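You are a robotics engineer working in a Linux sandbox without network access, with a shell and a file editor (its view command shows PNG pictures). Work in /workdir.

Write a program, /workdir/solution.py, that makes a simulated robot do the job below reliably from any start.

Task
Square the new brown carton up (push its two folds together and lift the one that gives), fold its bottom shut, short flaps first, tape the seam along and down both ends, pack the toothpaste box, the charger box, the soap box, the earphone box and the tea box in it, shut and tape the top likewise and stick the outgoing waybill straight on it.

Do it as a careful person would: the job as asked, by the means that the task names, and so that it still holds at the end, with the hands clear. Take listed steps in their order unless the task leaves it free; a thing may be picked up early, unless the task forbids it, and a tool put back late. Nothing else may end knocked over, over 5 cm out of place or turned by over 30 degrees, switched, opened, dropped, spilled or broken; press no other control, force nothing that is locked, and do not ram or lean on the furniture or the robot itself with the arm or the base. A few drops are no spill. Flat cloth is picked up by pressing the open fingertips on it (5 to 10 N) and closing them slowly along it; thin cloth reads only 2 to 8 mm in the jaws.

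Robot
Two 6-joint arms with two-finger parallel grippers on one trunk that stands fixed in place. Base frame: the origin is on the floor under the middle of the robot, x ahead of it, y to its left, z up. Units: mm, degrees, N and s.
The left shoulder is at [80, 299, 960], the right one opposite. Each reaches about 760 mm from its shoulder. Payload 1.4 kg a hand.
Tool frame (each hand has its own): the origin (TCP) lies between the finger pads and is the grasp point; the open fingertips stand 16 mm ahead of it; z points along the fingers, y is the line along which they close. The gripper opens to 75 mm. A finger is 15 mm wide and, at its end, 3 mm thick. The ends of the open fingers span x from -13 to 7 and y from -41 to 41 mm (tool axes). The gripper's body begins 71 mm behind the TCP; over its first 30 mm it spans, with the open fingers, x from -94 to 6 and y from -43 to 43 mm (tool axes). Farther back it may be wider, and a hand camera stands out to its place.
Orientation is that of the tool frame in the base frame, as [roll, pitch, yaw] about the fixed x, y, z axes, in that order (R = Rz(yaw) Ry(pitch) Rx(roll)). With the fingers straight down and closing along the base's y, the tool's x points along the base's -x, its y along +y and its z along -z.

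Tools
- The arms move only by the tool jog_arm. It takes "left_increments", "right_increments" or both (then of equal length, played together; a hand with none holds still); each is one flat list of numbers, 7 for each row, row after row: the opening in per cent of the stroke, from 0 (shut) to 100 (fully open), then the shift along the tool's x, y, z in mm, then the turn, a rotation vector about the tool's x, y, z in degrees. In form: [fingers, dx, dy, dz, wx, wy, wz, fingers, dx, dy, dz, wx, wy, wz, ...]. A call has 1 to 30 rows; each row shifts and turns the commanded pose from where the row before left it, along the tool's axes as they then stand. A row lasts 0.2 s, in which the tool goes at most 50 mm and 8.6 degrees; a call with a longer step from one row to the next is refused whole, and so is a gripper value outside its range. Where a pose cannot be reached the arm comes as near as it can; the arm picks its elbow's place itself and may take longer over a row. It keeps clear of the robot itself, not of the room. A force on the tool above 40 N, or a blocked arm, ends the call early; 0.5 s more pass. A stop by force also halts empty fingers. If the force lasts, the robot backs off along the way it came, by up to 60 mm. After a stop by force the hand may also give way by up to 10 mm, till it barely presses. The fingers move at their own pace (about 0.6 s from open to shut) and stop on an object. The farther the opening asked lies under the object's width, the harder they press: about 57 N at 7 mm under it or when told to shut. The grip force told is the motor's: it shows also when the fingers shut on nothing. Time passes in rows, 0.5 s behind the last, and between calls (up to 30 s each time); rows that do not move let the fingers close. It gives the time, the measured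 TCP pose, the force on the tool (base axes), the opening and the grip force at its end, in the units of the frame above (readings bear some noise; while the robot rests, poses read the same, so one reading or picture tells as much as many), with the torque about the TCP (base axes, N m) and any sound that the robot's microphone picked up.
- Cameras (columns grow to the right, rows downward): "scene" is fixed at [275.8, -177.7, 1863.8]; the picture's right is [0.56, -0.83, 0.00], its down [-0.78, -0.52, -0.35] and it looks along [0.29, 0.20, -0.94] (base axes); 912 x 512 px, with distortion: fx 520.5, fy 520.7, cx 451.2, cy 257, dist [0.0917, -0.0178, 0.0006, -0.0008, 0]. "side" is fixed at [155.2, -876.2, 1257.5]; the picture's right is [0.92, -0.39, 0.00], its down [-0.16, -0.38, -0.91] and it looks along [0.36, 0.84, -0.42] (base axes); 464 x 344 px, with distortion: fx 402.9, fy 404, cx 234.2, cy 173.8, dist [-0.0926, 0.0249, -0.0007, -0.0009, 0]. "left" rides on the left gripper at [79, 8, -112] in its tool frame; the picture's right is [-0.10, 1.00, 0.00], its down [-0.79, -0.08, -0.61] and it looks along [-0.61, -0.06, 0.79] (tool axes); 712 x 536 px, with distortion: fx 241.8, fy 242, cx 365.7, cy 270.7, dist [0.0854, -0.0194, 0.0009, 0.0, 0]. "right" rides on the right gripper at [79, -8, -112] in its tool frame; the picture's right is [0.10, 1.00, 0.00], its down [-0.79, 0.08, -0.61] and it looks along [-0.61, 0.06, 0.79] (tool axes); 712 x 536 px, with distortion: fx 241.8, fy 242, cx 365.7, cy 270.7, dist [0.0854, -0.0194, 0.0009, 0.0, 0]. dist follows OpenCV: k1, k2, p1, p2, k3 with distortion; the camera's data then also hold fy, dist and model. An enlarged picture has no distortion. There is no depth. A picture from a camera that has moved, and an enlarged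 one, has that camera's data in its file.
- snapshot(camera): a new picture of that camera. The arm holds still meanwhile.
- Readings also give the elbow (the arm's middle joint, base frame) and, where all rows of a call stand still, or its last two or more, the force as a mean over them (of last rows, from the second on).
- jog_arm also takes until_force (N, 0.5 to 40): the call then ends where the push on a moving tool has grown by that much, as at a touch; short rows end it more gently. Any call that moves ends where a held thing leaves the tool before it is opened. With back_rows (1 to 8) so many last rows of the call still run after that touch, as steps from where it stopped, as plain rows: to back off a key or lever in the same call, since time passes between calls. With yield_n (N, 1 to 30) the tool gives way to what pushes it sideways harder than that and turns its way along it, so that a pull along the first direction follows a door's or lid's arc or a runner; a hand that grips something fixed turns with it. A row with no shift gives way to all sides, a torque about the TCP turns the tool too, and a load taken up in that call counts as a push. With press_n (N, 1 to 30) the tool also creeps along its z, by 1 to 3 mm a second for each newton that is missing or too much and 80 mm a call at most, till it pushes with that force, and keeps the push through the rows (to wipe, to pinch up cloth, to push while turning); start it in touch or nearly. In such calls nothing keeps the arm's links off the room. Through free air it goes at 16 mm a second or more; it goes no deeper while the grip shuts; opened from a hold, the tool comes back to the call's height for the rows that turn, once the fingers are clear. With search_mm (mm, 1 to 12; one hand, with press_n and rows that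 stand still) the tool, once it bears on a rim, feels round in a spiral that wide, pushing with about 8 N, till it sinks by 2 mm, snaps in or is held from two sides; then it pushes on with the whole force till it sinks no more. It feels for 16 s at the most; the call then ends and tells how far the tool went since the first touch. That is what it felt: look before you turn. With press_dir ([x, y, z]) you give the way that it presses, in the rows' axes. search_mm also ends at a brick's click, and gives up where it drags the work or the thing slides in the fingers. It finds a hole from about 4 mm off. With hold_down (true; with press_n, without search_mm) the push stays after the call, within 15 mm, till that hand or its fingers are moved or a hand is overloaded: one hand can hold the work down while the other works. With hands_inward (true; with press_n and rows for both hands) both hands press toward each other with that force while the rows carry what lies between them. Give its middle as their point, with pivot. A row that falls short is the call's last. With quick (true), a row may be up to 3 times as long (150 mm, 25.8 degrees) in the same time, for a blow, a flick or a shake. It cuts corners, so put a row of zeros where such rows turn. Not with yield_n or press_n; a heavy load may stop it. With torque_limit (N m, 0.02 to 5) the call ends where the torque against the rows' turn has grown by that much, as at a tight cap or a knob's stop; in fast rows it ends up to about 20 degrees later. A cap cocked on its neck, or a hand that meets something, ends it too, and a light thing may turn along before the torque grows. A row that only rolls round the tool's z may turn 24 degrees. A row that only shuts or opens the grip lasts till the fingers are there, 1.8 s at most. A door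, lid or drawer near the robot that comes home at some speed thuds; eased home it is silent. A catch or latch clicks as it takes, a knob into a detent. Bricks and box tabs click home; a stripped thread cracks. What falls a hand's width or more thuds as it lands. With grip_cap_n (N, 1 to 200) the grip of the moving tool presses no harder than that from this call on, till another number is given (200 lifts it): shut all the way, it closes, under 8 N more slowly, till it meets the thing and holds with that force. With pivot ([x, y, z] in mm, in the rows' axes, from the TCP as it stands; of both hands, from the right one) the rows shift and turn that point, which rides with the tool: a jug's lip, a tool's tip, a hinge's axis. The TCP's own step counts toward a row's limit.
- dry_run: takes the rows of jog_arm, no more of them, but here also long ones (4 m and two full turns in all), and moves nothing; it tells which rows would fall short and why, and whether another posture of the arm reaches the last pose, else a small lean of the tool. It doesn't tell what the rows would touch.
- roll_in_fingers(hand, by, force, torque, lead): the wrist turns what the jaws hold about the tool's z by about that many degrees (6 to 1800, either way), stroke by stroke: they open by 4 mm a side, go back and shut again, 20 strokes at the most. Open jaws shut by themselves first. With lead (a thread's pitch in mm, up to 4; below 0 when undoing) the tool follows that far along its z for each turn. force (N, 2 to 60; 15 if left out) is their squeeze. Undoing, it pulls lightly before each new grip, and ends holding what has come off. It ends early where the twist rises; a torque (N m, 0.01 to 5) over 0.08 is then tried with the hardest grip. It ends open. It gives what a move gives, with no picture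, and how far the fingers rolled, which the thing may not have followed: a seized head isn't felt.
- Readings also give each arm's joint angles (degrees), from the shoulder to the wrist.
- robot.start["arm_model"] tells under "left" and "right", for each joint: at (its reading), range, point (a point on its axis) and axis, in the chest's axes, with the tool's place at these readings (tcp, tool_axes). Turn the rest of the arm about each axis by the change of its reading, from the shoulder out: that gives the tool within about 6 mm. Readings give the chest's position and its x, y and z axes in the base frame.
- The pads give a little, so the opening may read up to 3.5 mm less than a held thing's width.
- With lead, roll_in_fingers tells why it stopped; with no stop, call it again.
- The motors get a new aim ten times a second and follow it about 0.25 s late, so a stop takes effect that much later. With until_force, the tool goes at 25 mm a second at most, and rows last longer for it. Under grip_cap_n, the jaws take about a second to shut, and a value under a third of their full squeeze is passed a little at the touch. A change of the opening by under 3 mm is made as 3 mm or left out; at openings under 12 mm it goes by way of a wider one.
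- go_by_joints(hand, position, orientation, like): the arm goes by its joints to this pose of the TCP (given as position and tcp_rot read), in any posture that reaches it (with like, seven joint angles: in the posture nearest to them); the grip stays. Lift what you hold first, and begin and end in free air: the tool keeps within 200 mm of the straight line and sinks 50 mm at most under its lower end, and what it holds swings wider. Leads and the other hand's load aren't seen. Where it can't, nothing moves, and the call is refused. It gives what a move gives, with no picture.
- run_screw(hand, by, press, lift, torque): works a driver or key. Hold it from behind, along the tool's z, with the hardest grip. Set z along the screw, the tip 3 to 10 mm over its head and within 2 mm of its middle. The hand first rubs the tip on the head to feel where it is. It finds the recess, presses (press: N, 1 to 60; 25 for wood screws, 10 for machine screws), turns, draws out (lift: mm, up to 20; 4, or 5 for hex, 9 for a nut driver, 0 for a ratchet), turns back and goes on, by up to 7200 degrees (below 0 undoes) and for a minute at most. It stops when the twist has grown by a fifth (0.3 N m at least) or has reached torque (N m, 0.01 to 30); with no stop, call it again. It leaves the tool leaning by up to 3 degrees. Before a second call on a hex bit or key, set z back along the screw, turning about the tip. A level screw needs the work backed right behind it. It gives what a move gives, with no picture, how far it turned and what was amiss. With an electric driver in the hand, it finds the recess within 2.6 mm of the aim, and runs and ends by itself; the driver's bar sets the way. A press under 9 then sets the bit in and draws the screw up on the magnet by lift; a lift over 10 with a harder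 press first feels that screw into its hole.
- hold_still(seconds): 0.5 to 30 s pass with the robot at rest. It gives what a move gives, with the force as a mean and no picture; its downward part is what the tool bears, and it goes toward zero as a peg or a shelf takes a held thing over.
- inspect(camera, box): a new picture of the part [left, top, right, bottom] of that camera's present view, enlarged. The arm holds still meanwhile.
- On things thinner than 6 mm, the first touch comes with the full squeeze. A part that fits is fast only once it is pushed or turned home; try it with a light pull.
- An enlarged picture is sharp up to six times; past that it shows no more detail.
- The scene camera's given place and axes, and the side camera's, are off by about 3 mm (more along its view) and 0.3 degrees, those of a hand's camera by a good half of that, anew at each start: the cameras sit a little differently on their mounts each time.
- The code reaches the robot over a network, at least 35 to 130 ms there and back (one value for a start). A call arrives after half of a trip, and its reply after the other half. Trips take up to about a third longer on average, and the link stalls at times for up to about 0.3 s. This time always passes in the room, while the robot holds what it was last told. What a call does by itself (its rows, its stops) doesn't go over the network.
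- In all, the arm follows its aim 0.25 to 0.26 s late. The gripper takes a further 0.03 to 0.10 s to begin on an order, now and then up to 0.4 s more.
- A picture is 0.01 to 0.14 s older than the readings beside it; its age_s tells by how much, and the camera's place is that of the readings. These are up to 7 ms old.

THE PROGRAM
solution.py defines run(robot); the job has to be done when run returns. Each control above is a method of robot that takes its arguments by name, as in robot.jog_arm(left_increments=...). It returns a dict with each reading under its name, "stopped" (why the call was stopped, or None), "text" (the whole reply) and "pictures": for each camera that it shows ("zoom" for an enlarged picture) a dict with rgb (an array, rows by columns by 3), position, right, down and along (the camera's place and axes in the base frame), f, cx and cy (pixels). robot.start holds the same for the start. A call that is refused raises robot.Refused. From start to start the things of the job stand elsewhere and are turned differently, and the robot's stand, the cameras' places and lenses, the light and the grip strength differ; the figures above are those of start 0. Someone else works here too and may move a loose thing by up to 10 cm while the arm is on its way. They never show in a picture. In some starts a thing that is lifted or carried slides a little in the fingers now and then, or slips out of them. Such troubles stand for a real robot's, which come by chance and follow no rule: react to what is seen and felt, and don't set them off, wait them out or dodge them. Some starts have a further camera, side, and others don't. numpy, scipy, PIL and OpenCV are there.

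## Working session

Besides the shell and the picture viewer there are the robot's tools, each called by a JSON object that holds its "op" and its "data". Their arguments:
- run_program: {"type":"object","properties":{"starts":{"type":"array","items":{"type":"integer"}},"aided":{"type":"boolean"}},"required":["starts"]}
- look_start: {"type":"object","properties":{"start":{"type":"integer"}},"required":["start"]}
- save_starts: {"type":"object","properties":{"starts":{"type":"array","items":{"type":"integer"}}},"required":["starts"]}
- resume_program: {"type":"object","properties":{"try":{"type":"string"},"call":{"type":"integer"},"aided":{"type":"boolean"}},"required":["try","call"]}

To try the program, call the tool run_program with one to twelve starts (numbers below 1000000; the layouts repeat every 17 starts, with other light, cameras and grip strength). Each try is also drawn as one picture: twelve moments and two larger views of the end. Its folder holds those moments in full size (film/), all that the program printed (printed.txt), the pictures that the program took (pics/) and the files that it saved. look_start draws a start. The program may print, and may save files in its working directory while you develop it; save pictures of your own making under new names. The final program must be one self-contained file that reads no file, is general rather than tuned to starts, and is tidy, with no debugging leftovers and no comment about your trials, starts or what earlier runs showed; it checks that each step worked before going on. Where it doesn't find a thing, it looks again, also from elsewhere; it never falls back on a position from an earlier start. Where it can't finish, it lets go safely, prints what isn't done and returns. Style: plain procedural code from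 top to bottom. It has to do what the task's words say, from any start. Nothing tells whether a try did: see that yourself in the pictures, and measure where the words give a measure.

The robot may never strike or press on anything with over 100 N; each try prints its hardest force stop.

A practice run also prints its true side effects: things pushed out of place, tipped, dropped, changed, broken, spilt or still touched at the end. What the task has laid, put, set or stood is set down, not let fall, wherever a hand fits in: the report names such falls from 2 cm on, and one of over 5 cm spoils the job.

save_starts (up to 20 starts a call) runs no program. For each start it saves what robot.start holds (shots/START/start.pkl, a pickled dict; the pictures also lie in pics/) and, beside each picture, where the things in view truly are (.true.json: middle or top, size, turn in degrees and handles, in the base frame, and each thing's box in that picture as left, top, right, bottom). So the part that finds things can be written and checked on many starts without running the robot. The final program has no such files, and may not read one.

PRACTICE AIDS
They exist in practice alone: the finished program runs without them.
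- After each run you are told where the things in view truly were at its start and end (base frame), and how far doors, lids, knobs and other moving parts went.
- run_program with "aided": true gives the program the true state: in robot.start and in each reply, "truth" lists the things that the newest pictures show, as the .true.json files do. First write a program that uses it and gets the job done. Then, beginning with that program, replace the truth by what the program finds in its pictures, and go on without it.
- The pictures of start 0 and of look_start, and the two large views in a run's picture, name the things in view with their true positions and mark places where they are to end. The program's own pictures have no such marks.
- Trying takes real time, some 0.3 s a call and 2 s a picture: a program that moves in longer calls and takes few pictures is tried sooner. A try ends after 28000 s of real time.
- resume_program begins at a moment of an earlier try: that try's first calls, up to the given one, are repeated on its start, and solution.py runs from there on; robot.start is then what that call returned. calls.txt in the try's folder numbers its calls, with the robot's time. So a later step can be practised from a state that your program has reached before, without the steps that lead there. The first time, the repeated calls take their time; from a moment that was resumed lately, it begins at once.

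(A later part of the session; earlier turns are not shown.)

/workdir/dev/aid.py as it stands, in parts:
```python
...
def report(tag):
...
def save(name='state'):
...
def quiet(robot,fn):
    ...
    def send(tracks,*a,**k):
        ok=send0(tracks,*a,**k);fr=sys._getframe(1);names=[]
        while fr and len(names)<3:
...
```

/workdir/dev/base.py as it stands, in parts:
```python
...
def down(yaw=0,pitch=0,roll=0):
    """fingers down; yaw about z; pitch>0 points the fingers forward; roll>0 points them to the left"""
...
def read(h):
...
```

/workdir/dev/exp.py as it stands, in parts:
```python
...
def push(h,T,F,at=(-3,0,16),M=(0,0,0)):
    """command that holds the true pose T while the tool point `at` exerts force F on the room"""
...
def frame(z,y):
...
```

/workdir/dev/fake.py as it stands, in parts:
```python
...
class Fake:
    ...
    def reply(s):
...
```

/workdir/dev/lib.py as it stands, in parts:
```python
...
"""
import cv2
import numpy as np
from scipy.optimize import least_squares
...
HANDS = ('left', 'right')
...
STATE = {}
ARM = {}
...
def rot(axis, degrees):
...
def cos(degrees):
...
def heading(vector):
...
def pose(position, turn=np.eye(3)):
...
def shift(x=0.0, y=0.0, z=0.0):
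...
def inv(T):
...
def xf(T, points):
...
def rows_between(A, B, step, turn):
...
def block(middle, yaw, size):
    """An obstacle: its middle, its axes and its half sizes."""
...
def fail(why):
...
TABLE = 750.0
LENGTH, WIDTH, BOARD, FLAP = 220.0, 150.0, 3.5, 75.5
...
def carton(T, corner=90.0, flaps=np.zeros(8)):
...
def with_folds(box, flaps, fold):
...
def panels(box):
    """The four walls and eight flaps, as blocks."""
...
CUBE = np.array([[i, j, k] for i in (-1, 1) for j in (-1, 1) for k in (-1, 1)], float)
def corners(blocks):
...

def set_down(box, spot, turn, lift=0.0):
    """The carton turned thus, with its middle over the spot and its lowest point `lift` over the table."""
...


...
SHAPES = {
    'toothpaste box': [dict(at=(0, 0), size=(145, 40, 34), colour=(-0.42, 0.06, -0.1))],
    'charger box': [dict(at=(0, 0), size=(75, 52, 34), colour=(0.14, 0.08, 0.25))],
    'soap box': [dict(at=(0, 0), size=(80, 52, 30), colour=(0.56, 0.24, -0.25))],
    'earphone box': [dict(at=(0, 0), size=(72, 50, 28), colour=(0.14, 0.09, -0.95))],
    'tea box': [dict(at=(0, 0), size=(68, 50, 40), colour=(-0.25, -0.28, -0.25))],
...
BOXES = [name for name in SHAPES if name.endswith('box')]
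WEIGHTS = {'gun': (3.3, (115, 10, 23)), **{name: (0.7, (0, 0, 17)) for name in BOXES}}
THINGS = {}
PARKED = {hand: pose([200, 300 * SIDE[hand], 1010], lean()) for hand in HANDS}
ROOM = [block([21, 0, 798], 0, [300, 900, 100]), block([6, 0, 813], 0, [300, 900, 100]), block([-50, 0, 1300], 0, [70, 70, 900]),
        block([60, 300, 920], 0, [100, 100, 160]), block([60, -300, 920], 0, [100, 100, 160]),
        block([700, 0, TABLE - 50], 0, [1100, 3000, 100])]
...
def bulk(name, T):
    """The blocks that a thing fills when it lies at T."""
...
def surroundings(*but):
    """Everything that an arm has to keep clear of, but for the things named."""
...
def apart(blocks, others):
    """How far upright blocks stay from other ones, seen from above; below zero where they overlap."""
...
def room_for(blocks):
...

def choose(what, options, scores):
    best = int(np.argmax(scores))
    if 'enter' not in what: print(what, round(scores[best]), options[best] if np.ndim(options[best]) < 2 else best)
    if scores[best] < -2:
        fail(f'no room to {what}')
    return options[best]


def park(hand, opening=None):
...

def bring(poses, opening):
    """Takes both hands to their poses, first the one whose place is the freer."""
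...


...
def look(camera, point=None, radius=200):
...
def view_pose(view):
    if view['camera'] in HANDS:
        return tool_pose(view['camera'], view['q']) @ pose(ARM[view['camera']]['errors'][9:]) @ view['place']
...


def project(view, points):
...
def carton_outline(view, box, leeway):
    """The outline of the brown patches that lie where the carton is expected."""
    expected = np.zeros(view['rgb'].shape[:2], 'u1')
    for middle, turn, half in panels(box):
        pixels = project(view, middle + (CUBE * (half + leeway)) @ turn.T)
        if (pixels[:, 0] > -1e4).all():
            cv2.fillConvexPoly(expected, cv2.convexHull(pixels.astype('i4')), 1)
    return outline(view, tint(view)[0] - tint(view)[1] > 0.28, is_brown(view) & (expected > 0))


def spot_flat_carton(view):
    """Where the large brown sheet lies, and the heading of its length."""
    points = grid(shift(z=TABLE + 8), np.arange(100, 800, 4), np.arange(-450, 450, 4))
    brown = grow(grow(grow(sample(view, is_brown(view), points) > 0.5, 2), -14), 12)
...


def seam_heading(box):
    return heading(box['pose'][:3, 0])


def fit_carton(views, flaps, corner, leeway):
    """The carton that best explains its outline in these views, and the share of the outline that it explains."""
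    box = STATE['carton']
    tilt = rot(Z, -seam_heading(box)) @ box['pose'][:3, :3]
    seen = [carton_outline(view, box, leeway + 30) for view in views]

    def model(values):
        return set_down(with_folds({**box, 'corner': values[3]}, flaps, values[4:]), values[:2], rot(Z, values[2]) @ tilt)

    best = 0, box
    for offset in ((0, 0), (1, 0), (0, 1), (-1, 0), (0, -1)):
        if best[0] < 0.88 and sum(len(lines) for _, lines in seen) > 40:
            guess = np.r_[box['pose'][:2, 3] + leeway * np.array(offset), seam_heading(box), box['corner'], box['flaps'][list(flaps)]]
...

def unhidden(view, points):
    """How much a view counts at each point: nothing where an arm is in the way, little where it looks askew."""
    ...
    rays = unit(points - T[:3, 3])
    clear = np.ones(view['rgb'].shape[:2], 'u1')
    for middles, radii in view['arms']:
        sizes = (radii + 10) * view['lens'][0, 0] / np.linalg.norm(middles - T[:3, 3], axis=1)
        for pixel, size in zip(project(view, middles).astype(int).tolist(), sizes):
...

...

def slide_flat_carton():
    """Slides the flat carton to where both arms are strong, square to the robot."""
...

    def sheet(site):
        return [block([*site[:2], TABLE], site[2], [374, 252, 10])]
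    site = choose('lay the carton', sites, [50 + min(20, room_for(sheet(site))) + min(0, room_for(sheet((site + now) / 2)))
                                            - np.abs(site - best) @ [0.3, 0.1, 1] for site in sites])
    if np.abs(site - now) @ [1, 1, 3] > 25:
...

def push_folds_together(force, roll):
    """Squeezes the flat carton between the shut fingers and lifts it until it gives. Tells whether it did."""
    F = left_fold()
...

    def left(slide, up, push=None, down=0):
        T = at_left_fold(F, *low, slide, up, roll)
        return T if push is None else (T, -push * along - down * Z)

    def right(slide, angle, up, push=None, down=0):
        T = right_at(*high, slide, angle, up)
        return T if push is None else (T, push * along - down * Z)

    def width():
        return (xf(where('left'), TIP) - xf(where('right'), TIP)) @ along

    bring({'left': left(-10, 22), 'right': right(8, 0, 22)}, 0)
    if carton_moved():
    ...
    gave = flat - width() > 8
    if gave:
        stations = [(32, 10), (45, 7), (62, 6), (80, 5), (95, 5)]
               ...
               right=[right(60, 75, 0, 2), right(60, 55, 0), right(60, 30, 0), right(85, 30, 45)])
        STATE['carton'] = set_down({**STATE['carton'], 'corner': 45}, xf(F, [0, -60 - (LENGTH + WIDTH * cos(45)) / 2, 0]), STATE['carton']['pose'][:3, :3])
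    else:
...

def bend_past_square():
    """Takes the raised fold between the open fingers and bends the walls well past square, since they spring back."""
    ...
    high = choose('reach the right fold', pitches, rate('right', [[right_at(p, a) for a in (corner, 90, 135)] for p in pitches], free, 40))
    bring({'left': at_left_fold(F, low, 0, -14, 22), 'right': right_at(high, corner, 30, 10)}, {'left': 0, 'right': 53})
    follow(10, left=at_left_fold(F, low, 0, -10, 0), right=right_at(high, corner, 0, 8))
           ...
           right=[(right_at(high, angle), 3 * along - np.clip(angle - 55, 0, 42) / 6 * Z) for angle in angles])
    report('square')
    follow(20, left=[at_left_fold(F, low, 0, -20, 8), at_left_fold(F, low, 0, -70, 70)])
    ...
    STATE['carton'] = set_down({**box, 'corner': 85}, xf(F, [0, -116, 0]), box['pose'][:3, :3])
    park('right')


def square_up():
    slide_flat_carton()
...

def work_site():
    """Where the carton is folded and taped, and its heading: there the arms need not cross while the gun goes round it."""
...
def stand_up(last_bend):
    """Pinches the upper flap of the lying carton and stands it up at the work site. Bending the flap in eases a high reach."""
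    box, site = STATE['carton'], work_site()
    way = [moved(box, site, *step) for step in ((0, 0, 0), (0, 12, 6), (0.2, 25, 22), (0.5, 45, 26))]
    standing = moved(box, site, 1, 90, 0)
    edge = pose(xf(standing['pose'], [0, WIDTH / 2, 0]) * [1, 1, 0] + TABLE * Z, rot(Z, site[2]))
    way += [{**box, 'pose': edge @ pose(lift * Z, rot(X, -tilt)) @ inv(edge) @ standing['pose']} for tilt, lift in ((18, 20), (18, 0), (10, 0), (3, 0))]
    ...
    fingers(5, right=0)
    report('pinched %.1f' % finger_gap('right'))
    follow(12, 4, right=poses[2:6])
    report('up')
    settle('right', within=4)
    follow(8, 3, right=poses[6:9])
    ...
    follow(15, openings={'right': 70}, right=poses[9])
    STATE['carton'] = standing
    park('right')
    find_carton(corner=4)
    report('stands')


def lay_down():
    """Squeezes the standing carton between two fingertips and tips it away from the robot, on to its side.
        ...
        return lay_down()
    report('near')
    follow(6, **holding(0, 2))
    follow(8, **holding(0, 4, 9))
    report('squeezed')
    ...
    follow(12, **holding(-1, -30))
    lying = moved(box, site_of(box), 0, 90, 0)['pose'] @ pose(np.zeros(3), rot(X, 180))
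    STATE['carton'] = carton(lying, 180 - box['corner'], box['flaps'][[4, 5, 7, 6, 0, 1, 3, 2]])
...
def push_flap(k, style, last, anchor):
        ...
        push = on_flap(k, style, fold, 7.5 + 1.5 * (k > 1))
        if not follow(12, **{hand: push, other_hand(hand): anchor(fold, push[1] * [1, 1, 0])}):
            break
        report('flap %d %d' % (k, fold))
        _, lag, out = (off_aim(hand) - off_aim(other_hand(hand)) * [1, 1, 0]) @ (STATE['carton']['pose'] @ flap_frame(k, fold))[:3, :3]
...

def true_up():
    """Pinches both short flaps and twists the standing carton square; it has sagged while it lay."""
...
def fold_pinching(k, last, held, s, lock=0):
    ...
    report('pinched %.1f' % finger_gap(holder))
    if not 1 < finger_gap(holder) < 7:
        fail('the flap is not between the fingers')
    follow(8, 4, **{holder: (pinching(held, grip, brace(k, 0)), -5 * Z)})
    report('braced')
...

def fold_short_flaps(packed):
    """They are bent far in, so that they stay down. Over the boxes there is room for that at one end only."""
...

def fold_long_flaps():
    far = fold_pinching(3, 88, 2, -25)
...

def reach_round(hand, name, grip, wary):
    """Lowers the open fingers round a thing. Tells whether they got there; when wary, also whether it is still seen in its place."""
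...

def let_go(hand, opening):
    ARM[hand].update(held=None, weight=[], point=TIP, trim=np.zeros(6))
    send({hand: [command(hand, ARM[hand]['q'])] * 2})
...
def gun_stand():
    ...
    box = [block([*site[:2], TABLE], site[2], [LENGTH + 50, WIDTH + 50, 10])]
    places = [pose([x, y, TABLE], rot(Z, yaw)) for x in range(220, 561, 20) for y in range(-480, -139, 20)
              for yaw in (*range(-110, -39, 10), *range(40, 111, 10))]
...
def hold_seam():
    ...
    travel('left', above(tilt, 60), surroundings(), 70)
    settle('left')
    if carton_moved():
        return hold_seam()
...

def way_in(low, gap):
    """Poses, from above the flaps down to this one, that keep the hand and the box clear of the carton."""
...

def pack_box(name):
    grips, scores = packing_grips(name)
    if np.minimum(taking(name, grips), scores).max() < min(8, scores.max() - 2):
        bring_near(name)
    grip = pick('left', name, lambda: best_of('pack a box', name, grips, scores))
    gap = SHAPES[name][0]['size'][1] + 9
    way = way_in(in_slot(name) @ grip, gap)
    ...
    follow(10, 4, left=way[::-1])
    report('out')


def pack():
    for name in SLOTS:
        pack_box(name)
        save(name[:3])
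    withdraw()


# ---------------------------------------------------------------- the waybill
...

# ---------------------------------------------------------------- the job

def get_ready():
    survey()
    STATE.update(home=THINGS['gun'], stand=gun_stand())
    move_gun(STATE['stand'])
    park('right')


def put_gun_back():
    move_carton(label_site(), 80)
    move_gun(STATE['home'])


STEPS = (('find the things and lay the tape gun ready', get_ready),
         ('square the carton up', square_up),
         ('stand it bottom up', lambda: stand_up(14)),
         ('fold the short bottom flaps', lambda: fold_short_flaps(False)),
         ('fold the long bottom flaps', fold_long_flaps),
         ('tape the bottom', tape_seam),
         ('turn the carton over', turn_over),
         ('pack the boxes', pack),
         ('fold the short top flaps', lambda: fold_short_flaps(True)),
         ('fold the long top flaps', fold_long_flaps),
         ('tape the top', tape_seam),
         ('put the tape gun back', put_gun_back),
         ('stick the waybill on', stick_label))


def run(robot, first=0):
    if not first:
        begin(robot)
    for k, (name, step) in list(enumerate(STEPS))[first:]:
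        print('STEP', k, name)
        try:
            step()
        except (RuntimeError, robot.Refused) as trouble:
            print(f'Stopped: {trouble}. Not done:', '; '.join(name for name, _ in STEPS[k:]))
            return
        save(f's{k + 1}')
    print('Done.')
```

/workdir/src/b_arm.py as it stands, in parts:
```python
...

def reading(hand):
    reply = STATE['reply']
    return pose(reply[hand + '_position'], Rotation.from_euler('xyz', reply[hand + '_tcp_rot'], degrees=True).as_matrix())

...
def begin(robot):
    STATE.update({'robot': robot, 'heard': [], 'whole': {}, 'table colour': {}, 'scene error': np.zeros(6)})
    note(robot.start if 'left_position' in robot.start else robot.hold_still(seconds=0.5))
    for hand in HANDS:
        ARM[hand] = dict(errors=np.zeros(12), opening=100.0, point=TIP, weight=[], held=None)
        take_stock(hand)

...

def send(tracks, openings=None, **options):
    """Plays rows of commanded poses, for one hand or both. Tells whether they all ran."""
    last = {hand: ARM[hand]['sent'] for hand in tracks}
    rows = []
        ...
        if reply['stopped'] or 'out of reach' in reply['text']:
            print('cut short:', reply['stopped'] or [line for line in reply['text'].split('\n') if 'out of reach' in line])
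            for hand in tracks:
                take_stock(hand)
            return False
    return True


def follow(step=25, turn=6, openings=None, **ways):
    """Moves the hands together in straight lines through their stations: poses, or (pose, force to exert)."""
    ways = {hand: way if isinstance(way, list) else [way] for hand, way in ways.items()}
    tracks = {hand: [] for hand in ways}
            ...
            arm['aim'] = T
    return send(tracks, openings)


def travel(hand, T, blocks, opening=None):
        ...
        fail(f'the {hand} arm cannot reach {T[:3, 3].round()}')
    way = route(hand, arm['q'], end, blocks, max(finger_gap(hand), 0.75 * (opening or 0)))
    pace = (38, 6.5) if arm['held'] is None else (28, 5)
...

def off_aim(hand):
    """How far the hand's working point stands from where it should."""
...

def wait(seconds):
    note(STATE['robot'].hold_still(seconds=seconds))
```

```bash
cd /workdir && cp -r src src_bak111 && python3 - <<'E'
def edit(f,*pairs):
    s=open('src/'+f).read()
    for a,b in pairs:
        if isinstance(a,tuple):
            i=s.index(a[0]);j=s.index(a[1],i) if a[1] else len(s);s=s[:i]+b+s[j:]
        else:
            assert s.count(a)==1,(f,a,s.count(a));s=s.replace(a,b)
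    open('src/'+f,'w').write(s)
open('ed.py','w').write('''def edit(f,*pairs):
    s=open('/workdir/src/'+f).read()
    for a,b in pairs:
        if isinstance(a,tuple):
            i=s.index(a[0]);j=s.index(a[1],i) if a[1] else len(s);s=s[:i]+b+s[j:]
        else:
            assert s.count(a)==1,(f,a,s.count(a));s=s.replace(a,b)
    open('/workdir/src/'+f,'w').write(s)
''')
edit('b_arm.py',
("'scene error': np.zeros(6)})","'scene error': np.zeros(6), 'retries': 0})"),
("weight=[], held=None)\n        take_stock","weight=[], held=None, load=None)\n        take_stock"),
(("def send(","    last = {hand"),'''def cut_short(hands, reply):
    """Takes stock after a call that ended early. That is a trouble, unless the hands fell only a little short of their aims."""
    short = max(np.linalg.norm(off_aim(hand)) for hand in hands)
    print('cut short:', round(short), reply['stopped'] or [line for line in reply['text'].split('\\n') if 'out of reach' in line])
    for hand in hands:
        if not reply['stopped']:
            with suppress(STATE['robot'].Refused):
                note(STATE['robot'].go_by_joints(hand=hand, position=reply[hand + '_position'], orientation=reply[hand + '_tcp_rot']))
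        take_stock(hand)
        if not reply['stopped']:
            ARM[hand]['sent'] = reading(hand, reply)
    if reply['stopped'] or short > 30:
        fail(reply['stopped'] or 'an arm does not get where it should')


def send(tracks, openings=None, **options):
    """Plays rows of commanded poses, for one hand or both."""
'''),
(("            print('cut short:', reply['stopped'] or [line for line in reply['text'].split('\\n') if 'out of reach' in line])\n            for hand in tracks","\n\ndef follow"),"            return cut_short(list(tracks), reply)\n"),
("def reading(hand):\n    reply = STATE['reply']\n","def reading(hand, reply=None):\n    reply = reply or STATE['reply']\n"),
("    return send(tracks, openings)\n","    send(tracks, openings)\n"),
(("    way = route(hand, arm['q']","def off_aim"),'''    gap = max(finger_gap(hand), 0.75 * (opening or 0))
    way, track = route(hand, arm['q'], end, blocks, gap), []
    pace = (38, 6.5) if arm['held'] is None else (28, 5)
    arm['trim'] = arm['trim'] * bool(arm['weight'])
    for a, b in zip(way, way[1:]):
        q = np.linspace(a, b, 21)
        poses, care = links(hand, q)[1], 45 / np.clip(clearance(hand, q[1:], blocks, gap, arm['held']), 18, 45)
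        rows = np.r_[0, np.cumsum(care * [rows_between(A, B, *pace) for A, B in zip(poses, poses[1:])])]
        track += [command(hand, a + (b - a) * t) for t in np.interp(np.linspace(0, rows[-1], int(rows[-1]) + 2)[1:], rows, np.linspace(0, 1, 21))]
    arm['aim'] = T
    send({hand: track}, None if opening is None else {hand: opening})


def fingers(rows=3, **openings):
    send({hand: [ARM[hand]['sent']] * rows for hand in openings}, openings)


'''),
("def wait(seconds):",'''def touch_down(**poses):
    """Lowers the hands towards these poses until their tips bear on something. Tells how much higher than expected that is."""
    follow(6, **{hand: shift(z=7) @ T for hand, T in poses.items()})
    free, found = {hand: STATE['reply'][hand + '_contact_force'][2] for hand in poses}, {}
    for height in np.arange(4, -18, -3):
        follow(4, **{hand: shift(z=height) @ T for hand, T in poses.items() if hand not in found})
        for hand in set(poses) - set(found):
            if STATE['reply'][hand + '_contact_force'][2] > min(free[hand], 6) + 5.5:
                found[hand] = height + off_aim(hand)[2] + 1
        if len(found) == len(poses):
            print('  touch', {hand: round(found[hand], 1) for hand in poses})
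            return found
    return fail('the fingertips meet nothing')


def wait(seconds):'''))
edit('a_base.py',("import cv2\n","from contextlib import suppress\n\nimport cv2\n"))
edit('c_carton.py',("def set_down(",'''def seam_heading(box):
    return heading(box['pose'][:3, 0])


def is_upright(box):
    return box['pose'][2, 2] > 0.9


def footprint(box):
    """The upright block that holds the whole carton."""
    turn = rot(Z, seam_heading(box))
    points = corners(panels(box)).reshape(-1, 3) @ turn
    return turn @ (points.max(0) + points.min(0)) / 2, turn, np.ptp(points, axis=0) / 2


def set_down('''))
edit('c_room.py',
(("def choose(","    if 'enter'"),'''def choose(what, options, scores):
    """The best option; after a trouble, any one that is nearly as good."""
    scores = np.asarray(scores, float)
    best = int(np.argmax(scores + 5 * np.random.random(len(scores)) * (scores > 0) * (STATE['retries'] > 0)))
'''),
("def bring(",'''def back_off(hand):
    """Opens fingers that pinch something, and draws them back and up as far as the arm can."""
    if np.linalg.norm(xf(ARM[hand]['aim'], TIP) - xf(PARKED[hand], TIP)) < 30:
        return
    relax(hand)
    follow(12, **{hand: where(hand)})
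    if ARM[hand]['held'] is None and finger_gap(hand) > 1:
        fingers(4, **{hand: min(100, finger_gap(hand) / 0.75 + 25)})
    for step in (lambda T: T @ shift(z=-35), lambda T: shift(z=25) @ T):
        T = eased(hand, step(ARM[hand]['aim']))
        if rate(hand, [[T]], ROOM + STATE['walls'], finger_gap(hand), None, other_arm(hand))[0] > 0:
            follow(10, **{hand: T})


def bring('''))
edit('e_find.py',
(("    expected = np.zeros","def spot_flat"),'''    expected = np.zeros(view['rgb'].shape[:2], 'u1')
    things = [part for name, T in THINGS.items() for part in bulk(name, T)]
    for blocks, wider, value in ((panels(box), leeway, 1), (things, 8, 0)):
        for middle, turn, half in blocks:
            pixels = project(view, middle + (CUBE * (half + wider)) @ turn.T)
            if (pixels[:, 0] > -1e4).all():
                cv2.fillConvexPoly(expected, cv2.convexHull(pixels.astype('i4')), value)
    return outline(view, tint(view)[0] - tint(view)[1] > 0.28, is_brown(view) & (expected & beside_arms(view) > 0))


'''),
(("def seam_heading","def unhidden"),'''def fit_carton(box, views, flaps, corner, leeway):
    """The carton near this one that best explains its outline in these views, and the share of the outline that it explains."""
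    tilt = rot(Z, -seam_heading(box)) @ box['pose'][:3, :3]
    seen = [carton_outline(view, box, leeway + 30) for view in views]
    if len(seen[-1][1]) < 40:
        return 0, box

    def model(values):
        return set_down(with_folds({**box, 'corner': values[3]}, flaps, values[4:]), values[:2], rot(Z, values[2]) @ tilt)

    here, (view, lines) = box['pose'][:3, 3], seen[-1]
    rays, eye = lines @ view_pose(view)[:3, :3].T, view_pose(view)[:3, 3]
    there = np.percentile(eye + rays * (here[2] - eye[2]) / rays[:, 2:], (5, 95), axis=0).mean(0)
    best = 0, box
    for spot, turn in [(here, 0), (there, 0), (there, leeway / 3), (there, -leeway / 3)] + [(here + leeway * way, 0) for way in (X, Y, -X, -Y)]:
        if best[0] < 0.86:
            guess = np.r_[spot[:2], seam_heading(box) + turn, box['corner'], box['flaps'][list(flaps)]]
            values, gaps = fit(lambda p: ray_gaps(seen, panels(model(p))), guess,
                               np.r_[leeway, leeway, leeway / 3, corner, [15] * len(flaps)], (20, 7, 2.5))
            best = max(best, (np.mean(np.abs(gaps) < 3), model(values)), key=lambda found: found[0])
    return best


def find_carton(flaps=(), corner=1.0, leeway=30):
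    """Corrects the carton's place, its corner angle and these flaps.

    While they do not fit its outline, it looks from elsewhere too, and considers the other ways in which it may have come to lie.
    """
    middle = STATE['carton']['pose'][:3, 3]
    for attempt, hands in enumerate(((), (), ('left',), HANDS)):
        views = []
        for hand in hands:
            views += look_from(hand, middle, (380, 420, 460), surroundings() + [block(middle, 0, [420, 420, 260])], attempt)
            park(hand)
        views.append(look('scene', middle, 280 + 30 * attempt))
        share, box = max((fit_carton(box, views, flaps, corner, leeway + 35 * attempt)
                          for box in [STATE['carton']] + STATE['otherwise'] * (attempt > 0)), key=lambda found: found[0])
        print('  found', box['pose'][:2, 3].round(), round(seam_heading(box), 1), round(box['corner'], 1), box['flaps'].round(), round(share, 2))
        if share > 0.8 - 0.07 * attempt:
            STATE.update(carton=box, otherwise=[])
            return
    fail('the carton is not to be seen as it should stand')


def carton_moved():
    """Tells whether the carton's outline has left its known place; if so, finds it again with the arms away."""
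    box = STATE['carton']
    seen = carton_outline(look('scene', box['pose'][:3, 3], 280), box, 110)
    print('  outline', len(seen[1]), np.mean(np.abs(ray_gaps([seen], panels(box))) < 6).round(2) if len(seen[1]) else 0)
    if len(seen[1]) < 25 or np.mean(np.abs(ray_gaps([seen], panels(box))) < 6) > 0.6:
        return False
    print('again, moved')
    for hand in HANDS:
        back_off(hand)
        park(hand)
    find_carton(leeway=80)
    return np.linalg.norm(STATE['carton']['pose'] - box['pose']) > 0


def beside_arms(view):
    """The pixels that no arm covers."""
    clear = np.ones(view['rgb'].shape[:2], 'u1')
    for middles, radii in view['arms']:
        sizes = (radii + 10) * view['lens'][0, 0] / np.linalg.norm(middles - view_pose(view)[:3, 3], axis=1)
        for pixel, size in zip(project(view, middles).astype(int).tolist(), sizes):
            cv2.circle(clear, pixel, int(size), 0, -1)
    return clear


'''),
(("    clear = np.ones(view['rgb'].shape[:2], 'u1')\n    for middles, radii in view['arms']:\n        sizes = (radii + 10) * view['lens'][0, 0] / np.linalg.norm(middles - T","    if view['camera'] in HANDS:"),
"    weight = sample(view, beside_arms(view), points) * rays[..., 2] ** 4\n"),
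("    return np.linalg.norm(STATE['carton']['pose'] - box['pose']) > 0\n","    return True\n"))
edit('b_arm.py',("'retries': 0})","'retries': 0, 'otherwise': [], 'walls': []})"))

edit('i_pick.py',
(("def reach_round(","def let_go("),'''def looks_alike(name, earlier, view):
    """How much two close pictures agree on the pattern of a thing's top, where it should lie."""
    patterns = []
    for seen, rim_width in ((earlier, 6), (view, 12)):
        rows = []
        for part in SHAPES[name][:2]:
            reach = [np.arange(-size // 2 - rim_width, size // 2 + rim_width) for size in (part['size'][0], max(SHAPES[name][-1]['size'][1], part['size'][1]))]
            points = grid(THINGS[name] @ shift(*part['at'], part['size'][2]), *reach)
            image, shown = sample(seen, tint(seen).transpose(1, 2, 0), points) * np.float32([2, 2, 1]), grow(unhidden(seen, points) > 0.01, -4)
            rows.append(np.dstack([(cv2.GaussianBlur(image, (0, 0), 1.5) - cv2.GaussianBlur(image, (0, 0), 5)) * shown[..., None], shown]))
        patterns.append(rows)
    sums = sum(np.array([cv2.matchTemplate(*map(np.ascontiguousarray, pair), cv2.TM_CCORR) for pair in (
        (b[..., :3], a[..., :3]), (b[..., 3], (a[..., :3] ** 2).sum(2)), ((b[..., :3] ** 2).sum(2), a[..., 3]))]) for a, b in zip(*patterns))
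    print('  alike', np.max(sums[0] / np.sqrt(sums[1] * sums[2] + 1)).round(2), sums[1].max().round())
    return np.max(sums[0] / np.sqrt(sums[1] * sums[2] + 1))


def reach_round(hand, name, grip, wary):
    """Lowers the open fingers round a thing. Tells whether they got there; when wary, also whether it has stayed in its place."""
    view = look(hand)
    score, T = search_near(name, [view, look('scene')])
    if change(THINGS[name], T) < 15 and score > 0.3:
        THINGS[name] = T
    elif wary:
        return False
    for height in (48, 20, 0):
        follow(12 if height > 20 else 8, **{hand: lifted(hand, height, THINGS[name] @ grip)})
        if height < 48 and off_aim(hand)[2] > 8:
            return False
        if height != 20:
            settle(hand)
            earlier, view = view, look(hand)
            if looks_alike(name, earlier, view) < 0.35 and wary:
                return False
    return True


def pick(hand, name, best_grip, opening=100):
    """Takes a thing by the grip that suits where it lies, and lifts it. Gives that grip, in the thing's frame."""
    for attempt in range(6):
        before = THINGS[name]
        find_thing(name, hand)
        wary = attempt == 0 or change(before, THINGS[name]) > 15
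        grip = best_grip()
        travel(hand, lifted(hand, 85, THINGS[name] @ grip), surroundings(), opening)
        if reach_round(hand, name, grip, wary):
            fingers(5, **{hand: 0})
            print('  gap', finger_gap(hand), off_aim(hand).round(1))
            if grips(hand, name):
                weight, centre = WEIGHTS[name]
                ARM[hand].update(held=held_balls(name, grip), weight=[(weight * Z, xf(inv(grip), centre))], load=(name, THINGS.pop(name), grip))
                follow(12, **{hand: lifted(hand, 70)})
                return grip
            fingers(4, **{hand: opening})
        print('again pick')
        follow(15, **{hand: lifted(hand, 85, THINGS[name] @ grip)})
    return fail(f'the {name} cannot be gripped')


'''),
("def looks_alike(",'''def grips(hand, name):
    return abs(finger_gap(hand) + 1.5 - SHAPES[name][0]['size'][1]) < 5


def looks_alike('''.replace('def grips(','def holds(')),
("if grips(hand, name):","if holds(hand, name):"),
("ARM[hand].update(held=None, weight=[],","ARM[hand].update(held=None, load=None, weight=[],"))

edit('k_pack.py',
(("    places = [pose([x, y, TABLE]","def way_in"),'''    places = [pose([x, y, TABLE], rot(Z, yaw)) for x in range(int(STATE['front']) + 45, 581, 25)
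              for y in range(220, int(STATE['left']) - 55, 25) for yaw in range(0, 360, 30)]
    fits = rate('left', [[T @ level, lifted('left', 60, T @ level), T @ grips[np.argmax(scores)]] for T in places], surroundings(), 75)
    for k in np.flatnonzero(fits > -2):
        blocks = bulk(name, places[k])
        edge = corners(blocks)[..., 0].min() - STATE['front']
        fits[k] = overall(fits[k], room_for(blocks) - 12, apart(blocks, working_room() + [footprint(STATE['carton'])]), edge)
    put('left', name, choose('put a box down', places, fits), level)
    park('left')


def clear_room():
    for name in BOXES:
        if apart(bulk(name, THINGS[name]), working_room()) < -8:
            bring_near(name)


'''),
(("def pack_box(","    grip = pick('left', name, lambda: best_of('pack"),'''def pack_box(name):
    grips, scores = packing_grips(name)
    find_thing(name, 'left')
    if np.minimum(taking(name, grips), scores).max() < min(8, scores.max() - 2):
        bring_near(name)
'''),
("    settle('left')\n    report('above')","    settle('left')\n    report('above')"),
(("def pack():",None),'''def pack():
    for name in SLOTS:
        if name in THINGS:
            attempt(pack_box, name)
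            withdraw()
            save(name[:3])
'''))

edit('g_open.py',
(("def slide_flat_carton","    def sheet(site)"),'''def flat_site():
    return np.array([max(375, STATE['front'] + 90), 10, 90])


def working_room():
    """The part of the table that the carton and the left hand at its fold need."""
    x, y, _ = flat_site()
    return [block([x + 15, y, TABLE], 0, [310, 400, 10]), block([x, y + 190, TABLE], 0, [130, 150, 10])]


def slide_flat_carton():
    """Slides the flat carton to where both arms are strong, square to the robot."""
    now, best = site_of(STATE['carton']), flat_site()
    sites = [best + [x, y, seam] for x in range(-10, 61, 10) for y in range(-30, 61, 10) for seam in (-5, 0, 5)]

'''),
(("                                            - np.abs(site - best)","def push_folds"),'''                                            - np.abs(site - best) @ [0.4, 0.2, 1] for site in sites])
    move_carton(site, 115, 32)


'''),
(("    def left(slide, up, push=None","    def width():"),'''    def left(slide, up, push=None, down=0):
        T = at_left_fold(F, *low, slide, up + table['left'], roll)
        return T if push is None else (T, -push * along - down * Z)

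    def right(slide, angle, up, push=None, down=0):
        T = right_at(*high, slide, angle, up + table['right'])
        return T if push is None else (T, push * along - down * Z)

    def on_top():
        return off_aim('left')[2] > 6 + push_height or off_aim('left') @ along < -28

'''.replace('''    def on_top():
        return off_aim('left')[2] > 6 + push_height or off_aim('left') @ along < -28

''','')),
(("    bring({'left': left(-10, 22)","    if gave:"),'''    table = {'left': 0, 'right': 0}
    bring({'left': left(-22, 22), 'right': right(20, 0, 22)}, 0)
    if carton_moved():
        return
    table = touch_down(left=left(-22, 0), right=right(20, 0, 0))
    follow(6, left=[left(-22, 3), left(-8, 3), left(-8, 3, 0, 4), left(0, 3, 6, 4)],
           right=[right(20, 0, 2), right(7, 0, 2), right(7, 0, 0, 0, 3), right(0, 0, 0, 6, 4)])
    gave = False
    if off_aim('left')[2] < 5.5:
        follow(10, left=left(0, 3, force, 4), right=right(0, 0, 0, min(force, 17), 0.6 * force))
    if off_aim('left')[2] < 9 and off_aim('left') @ along > -28:
        flat = width()
        follow(6, left=left(0, 28, force), right=right(0, 0, 0, min(force, 17), 0.6 * force))
        report('left up')
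        if off_aim('left') @ along > -35:
            follow(8, left=[left(0, 28, force), left(0, 8, 15)], right=[right(0, 6, 6, min(force, 18)), right(0, 22, 4, 15)])
            report('right up %.0f' % (flat - width()))
            gave = flat - width() > 8
    STATE['otherwise'] = [STATE['carton'], set_down({**STATE['carton'], 'corner': 45}, xf(F, [0, -60 - (LENGTH + WIDTH * cos(45)) / 2, 0]), STATE['carton']['pose'][:3, :3])]
'''),
(("        STATE['carton'] = set_down({**STATE['carton'], 'corner': 45}","def bend_past"),'''        STATE['carton'] = STATE['otherwise'][1]
    else:
        print('again push')
        follow(10, left=[left(0, 3, 4, 2), left(-15, 20)], right=[right(0, 0, 0, 4, 2), right(15, 0, 20)])
    withdraw(corner=30)


'''),
('"""Squeezes the flat carton between the shut fingers and lifts it until it gives. Tells whether it did."""','"""Squeezes the flat carton between the shut fingers and lifts it until it gives."""'),
(("    bring({'left': at_left_fold(F, low, 0, -14","    report('square')"),'''    bring({'left': at_left_fold(F, low, 0, -24, 22), 'right': right_at(high, corner, 30, 10)}, {'left': 0, 'right': 53})
    if carton_moved():
        return
    table = touch_down(left=at_left_fold(F, low, 0, -24, 0))['left']
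    follow(10, left=[at_left_fold(F, low, 0, slide, table + 4) for slide in (-24, -8)], right=right_at(high, corner, 0, 8))
    STATE['otherwise'] = [box]
    follow(10, left=[(at_left_fold(F, low, 0, 0, table + 3), -4 * along - 3 * Z)],
           right=[(right_at(high, angle), 3 * along - np.clip(angle - 55, 0, 42) / 6 * Z) for angle in np.linspace(corner, 100, 4)])
'''),
(("    park('right')\n\n\ndef square_up","def work_site"),'''    withdraw(corner=15)


def square_up():
    for force, roll in ((21, 38), (23, 35), (23, 41), (26, 38), (26, 32), (28, 40), (28, 35), (26, 36)):
        if STATE['carton']['corner'] < 20:
            slide_flat_carton()
            push_folds_together(force, roll)
        if 20 <= STATE['carton']['corner'] < 72:
            bend_past_square()
        if STATE['carton']['corner'] >= 72:
            return
    fail('the carton does not open')


'''),
("    box, site = STATE['carton'], work_site()\n","    box, site = STATE['carton'], work_site()\n    if is_upright(box):\n        return\n"),
("    report('pinched %.1f' % finger_gap('right'))\n","    report('pinched %.1f' % finger_gap('right'))\n    check_pinch('right')\n    STATE['otherwise'] = [box, standing]\n"),
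(("    STATE['carton'] = standing\n","def lay_down"),'''    STATE['carton'] = standing
    withdraw(corner=4)
    if not is_upright(STATE['carton']):
        fail('the carton does not stand')


'''),
("    report('near')\n","    report('near')\n    STATE['otherwise'] = [box, moved(box, site_of(box), 0, 90, 0)]\n"),
(("    lying = moved(box, site_of(box), 0, 90, 0)",None),'''    STATE['carton'] = STATE['otherwise'][1]
    withdraw()


def lay_on_side():
    """Lays the carton down with its open end towards the robot; from then on that is the end that is worked on."""
    if is_upright(STATE['carton']):
        move_carton(np.array([max(430, STATE['front'] + 115), 0, 90]), 80)
        lay_down()
    box = STATE['carton']
    if is_upright(box):
        fail('the carton does not tip over')
    STATE['carton'] = carton(box['pose'] @ pose(np.zeros(3), rot(X, 180)), 180 - box['corner'], box['flaps'][[4, 5, 7, 6, 0, 1, 3, 2]])
    STATE['flipped'] = True
'''))

edit('h_flaps.py',
("        if not follow(12, **{hand: push, other_hand(hand): anchor(fold, push[1] * [1, 1, 0])}):\n            break\n","        follow(12, **{hand: push, other_hand(hand): anchor(fold, push[1] * [1, 1, 0])})\n"),
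("    if not 1 < finger_gap(holder) < 7:\n        fail('the flap is not between the fingers')\n","    check_pinch(holder)\n"),
("def true_up():",'''def check_pinch(hand):
    if not 1 < finger_gap(hand) < 7:
        fail('the flap is not between the fingers')


def true_up():'''),
(("def fold_short_flaps","def fold_long_flaps"),'''def fold_left_flap():
    """A short flap is bent far in, so that it stays down."""
    if STATE['carton']['flaps'][0] < 45:
        true_up()
    fold_pinching(0, OVERBENT, 1, 0)
    withdraw()


def fold_right_flap(packed):
    """Over the boxes there is no room to bend it far in; there the far long flap is leaned on it."""
    fold_pinching(1, 92 if packed else OVERBENT, 3, -85, 62 * packed)
    withdraw((3,))


'''))
open('src/m_run.py','w').write('''

# ---------------------------------------------------------------- the job

def recover():
    """Frees both hands after a trouble. What they still hold goes back where it was taken; what they lost lies somewhere below."""
    for hand in HANDS:
        if ARM[hand]['load'] and not holds(hand, ARM[hand]['load'][0]):
            name, _, grip = ARM[hand]['load']
            T = where(hand) @ inv(grip)
            THINGS[name] = pose([*T[:2, 3], TABLE], rot(Z, heading(T[:3, 0])))
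            ARM[hand].update(held=None, load=None, weight=[])
        with suppress(RuntimeError):
            back_off(hand)
    for hand in sorted(HANDS, key=lambda hand: bool(ARM[hand]['load'])):
        if ARM[hand]['load']:
            put(hand, *ARM[hand]['load'])
        ARM[hand].update(held=None, point=TIP)
        with suppress(RuntimeError):
            park(hand)


def attempt(step, *arguments):
    """Does a step; after a trouble, frees the hands, finds the carton again and starts the step anew."""
    for retries in range(4):
        STATE['retries'] = retries
        try:
            if retries:
                recover()
                if 'carton' in STATE:
                    withdraw(STATE['carton']['flaps'][:4].argsort()[:0], 8)
            step(*arguments)
            return
        except (RuntimeError, STATE['robot'].Refused) as trouble:
            print('again:', trouble)
            last = trouble
    raise last


def lay_gun_ready():
    STATE.setdefault('home', THINGS['gun'])
    STATE['stand'] = gun_stand()
    move_gun(STATE['stand'])
    park('right')


def put_gun_back():
    move_carton(label_site(), 80)
    move_gun(STATE['home'])


STEPS = (('find the things', survey),
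         ('lay the tape gun ready', lay_gun_ready),
         ('make room for the carton', clear_room),
         ('square the carton up', square_up),
         ('stand it bottom up', stand_up, 14),
         ('fold the left bottom flap', fold_left_flap),
         ('fold the right bottom flap', fold_right_flap, False),
         ('fold the long bottom flaps', fold_long_flaps),
         ('tape the bottom', tape_seam),
         ('lay the carton on its side', lay_on_side),
         ('stand it on its bottom', stand_up, 0),
         *((f'pack the {name}', pack_box, name) for name in SLOTS),
         ('fold the left top flap', fold_left_flap),
         ('fold the right top flap', fold_right_flap, True),
         ('fold the long top flaps', fold_long_flaps),
         ('tape the top', tape_seam),
         ('put the tape gun back', put_gun_back),
         ('stick the waybill on', stick_label))


def run(robot, first=0):
    if not first:
        begin(robot)
    for k, (name, *step) in list(enumerate(STEPS))[first:]:
        print('STEP', k, name)
        try:
            attempt(*step)
        except (RuntimeError, robot.Refused) as trouble:
            with suppress(RuntimeError, robot.Refused):
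                recover()
            print(f'Stopped: {trouble}. Not done:', '; '.join(name for name, *_ in STEPS[k:]))
            return
        save(f's{k + 1}')
    print('Done.')
'''.replace("withdraw(STATE['carton']['flaps'][:4].argsort()[:0], 8)","withdraw((), 8)"))
edit('k_pack.py',(("def pack():",None),""),("    report('out')\n\n\n","    report('out')\n    withdraw()\n"))
E
python3 build.py; python3 -m pyflakes dev/lib.py 2>/dev/null | head; sed -i "s/ok=send0(tracks,\*a,\*\*k);fr=/ok=None\n        try:send0(tracks,*a,**k);ok=True\n        finally:note_trace(tracks,ok)\n    def note_trace(tracks,ok):\n        fr=/; s/fr=sys._getframe(1);names/fr=sys._getframe(2);names/; /^        return ok$/d" dev/aid.py; sed -n '/^def quiet/,$p' dev/aid.py | cut -c1-150; cat dev/fake.py | head -50; cat t22.py | head -30
```

```text
2259 lines
def quiet(robot,fn):
    """runs fn, writes the full log to log.txt and prints only a digest"""
    hook();f=open('log.txt','w',buffering=1);L=[]
    def pr(*a,**k):
        b=io.StringIO();builtins.print(*a,file=b,**k);t=b.getvalue();f.write(t);L.append(t)
    lib.print=pr;globals()['print']=pr
    import sys
    tf=open('trace.txt','w',buffering=1);send0=lib.send
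    def send(tracks,*a,**k):
        ok=None
        try:send0(tracks,*a,**k);ok=True
        finally:note_trace(tracks,ok)
    def note_trace(tracks,ok):
        fr=sys._getframe(2);names=[]
        while fr and len(names)<3:
            if fr.f_code.co_name not in('<lambda>','run'):names.append(fr.f_code.co_name)
            fr=fr.f_back
        r=STATE['reply']
        tf.write('%.1f %s %s\n'%(r['clock'],'<'.join(names),' | '.join('%s at %s off %s give %d F %s gap %.1f'%(h[0],xf(where(h),ARM[h]['point']).roun
    lib.send=send
    try:fn()
    except Exception:
        import traceback;pr(traceback.format_exc())
    finally:
        steps=[l for l in L if l.startswith('STEP')]
        builtins.print(steps[-1].strip() if steps else '','| cuts',sum(l.startswith('cut short') for l in L),'retries',sum(l.startswith('again') for l
from off import *
import copy
LAY=pickle.load(open('/workdir/dev/layouts.pkl','rb'))
GUNS={}
class Fake:
    class Refused(Exception):pass
    def __init__(s):
        s.T={h:PARKED[h].copy() for h in HANDS};s.gap={h:75. for h in HANDS};s.t=0;s.n=0;s.width={h:2.6 for h in HANDS};s.start=s.reply()
    def reply(s):
        r=dict(stopped=None,text='',clock=s.t)
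        for h in HANDS:
            T=links(h,ARM[h]['q'])[1] if h in ARM and s.n else s.T[h]
            r.update({h+'_position':T[:3,3],h+'_tcp_rot':Rotation.from_matrix(T[:3,:3]).as_euler('xyz',degrees=True),h+'_finger_gap':s.gap[h],h+'_contact_force':np.zeros(3),h+'_grip_force':0})
        return r
    def jog_arm(s,**k):
        s.n+=1
        for h in HANDS:
            if h+'_increments' in k:
                r=np.reshape(k[h+'_increments'],(-1,7));s.gap[h]=max(r[-1,0]*.75,s.width[h]);n=len(r)
        s.t+=.2*n+.6;return s.reply()
    def hold_still(s,seconds):s.t+=seconds;return s.reply()
def fake(layout):
    STATE.clear();ARM.clear();THINGS.clear();r=Fake();begin(r);L=copy.deepcopy(LAY[layout])
    THINGS.update(L['things']);STATE.update(walls=L['walls'],front=L['front'],left=L['left'],carton=flat_carton(*L['flat']))
    if 'gun' not in THINGS:THINGS['gun']=pose([L['front']+60,L['flat'][1]-300,TABLE])
    lib.report=lambda tag:None;lib.save=lambda n:0;lib.print=lambda *a:None
    lib.find_carton=lambda *a,**k:0
    lib.carton_moved=lambda:False
    def ft(name,hand):r.width[hand]=SHAPES[name][0]['size'][1]-1.5
    lib.find_thing=ft
    def lg(hand,o,f=lib.__dict__.setdefault('_let_go',lib.let_go)):r.width[hand]=2.6;f(hand,o)
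    lib.let_go=lg
    lib.search_near=lambda n,v:(1,THINGS[n],0)
    lib.look=lambda *a,**k:None
    LOG.clear();lib.choose=quiet_choose
    return r
LOG=[]
def quiet_choose(what,options,scores):
    b=int(np.argmax(scores));LOG.append(f'{what.split()[0]}:{scores[b]:.0f}')
    if scores[b]<-2:fail('no room to '+what)
    return options[b]
import sys; sys.path.insert(0,'/workdir/dev')
from fake import *
def G(az,flip):return placed([-32,0,0],rot(Z,az)@axes(X,flip*Z),TIP)
def tilted(T,dip,up):return T@placed([-32,0,up],rot(Y,dip),[-32,0,0])
for L in range(17):
    r=fake(L);site=work_site()
    STATE['carton']=set_down(carton(np.eye(4),90,[90]*8),site[:2],rot(Z,site[2]))
    for n in BOXES:THINGS.pop(n)
    home=THINGS['gun'];THINGS['gun']=gun_stand()
    F=THINGS['feeder']@shift(-36,0,75)
    out=[]
    for az in (-60,-30,0,15,30,45,60,75):
        best=None
        for dip in range(0,61,5):
            for flip in (1,-1):
                T=tilted(F,dip,4)@G(az,flip)
                s=rate('right',[[T,pose(-30*F[:3,0])@T,shift(z=50)@T]],surroundings('feeder'),30)[0]
                if s>5 and best is None:best=(dip,flip)
        out.append('  -- ' if best is None else '%3d%s '%(best[0],'+' if best[1]>0 else '-'))
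    box=[block([*site[:2],TABLE],site[2],[230,160,10])]
    print(L,F[:2,3].round(),round(heading(F[:3,0])),*out,'home gap',round(apart(bulk('gun',home),box)),home[:2,3].round(),round(heading(home[:3,0])))
r=fake(0)
for site in ([405,-50,141],[430,-30,141],[430,40,90],[430,60,110],[450,40,60]):
  STATE['carton']=set_down(carton(np.eye(4),90,[90]*8),site[:2],rot(Z,site[2]));THINGS.clear()
  for side in (-1,1):
    Lc=STATE['carton']['pose']@shift(0,40*side,LID)
    print(site,side,*[[max((round(rate('right',[[tilted(Lc,dip,up)@G(az,flip) for up in (8,60)]],surroundings(),6)[0]),dip) for dip in (20,25,30,35)) for az in (-30,0,30,60)] for flip in (1,-1)])
```

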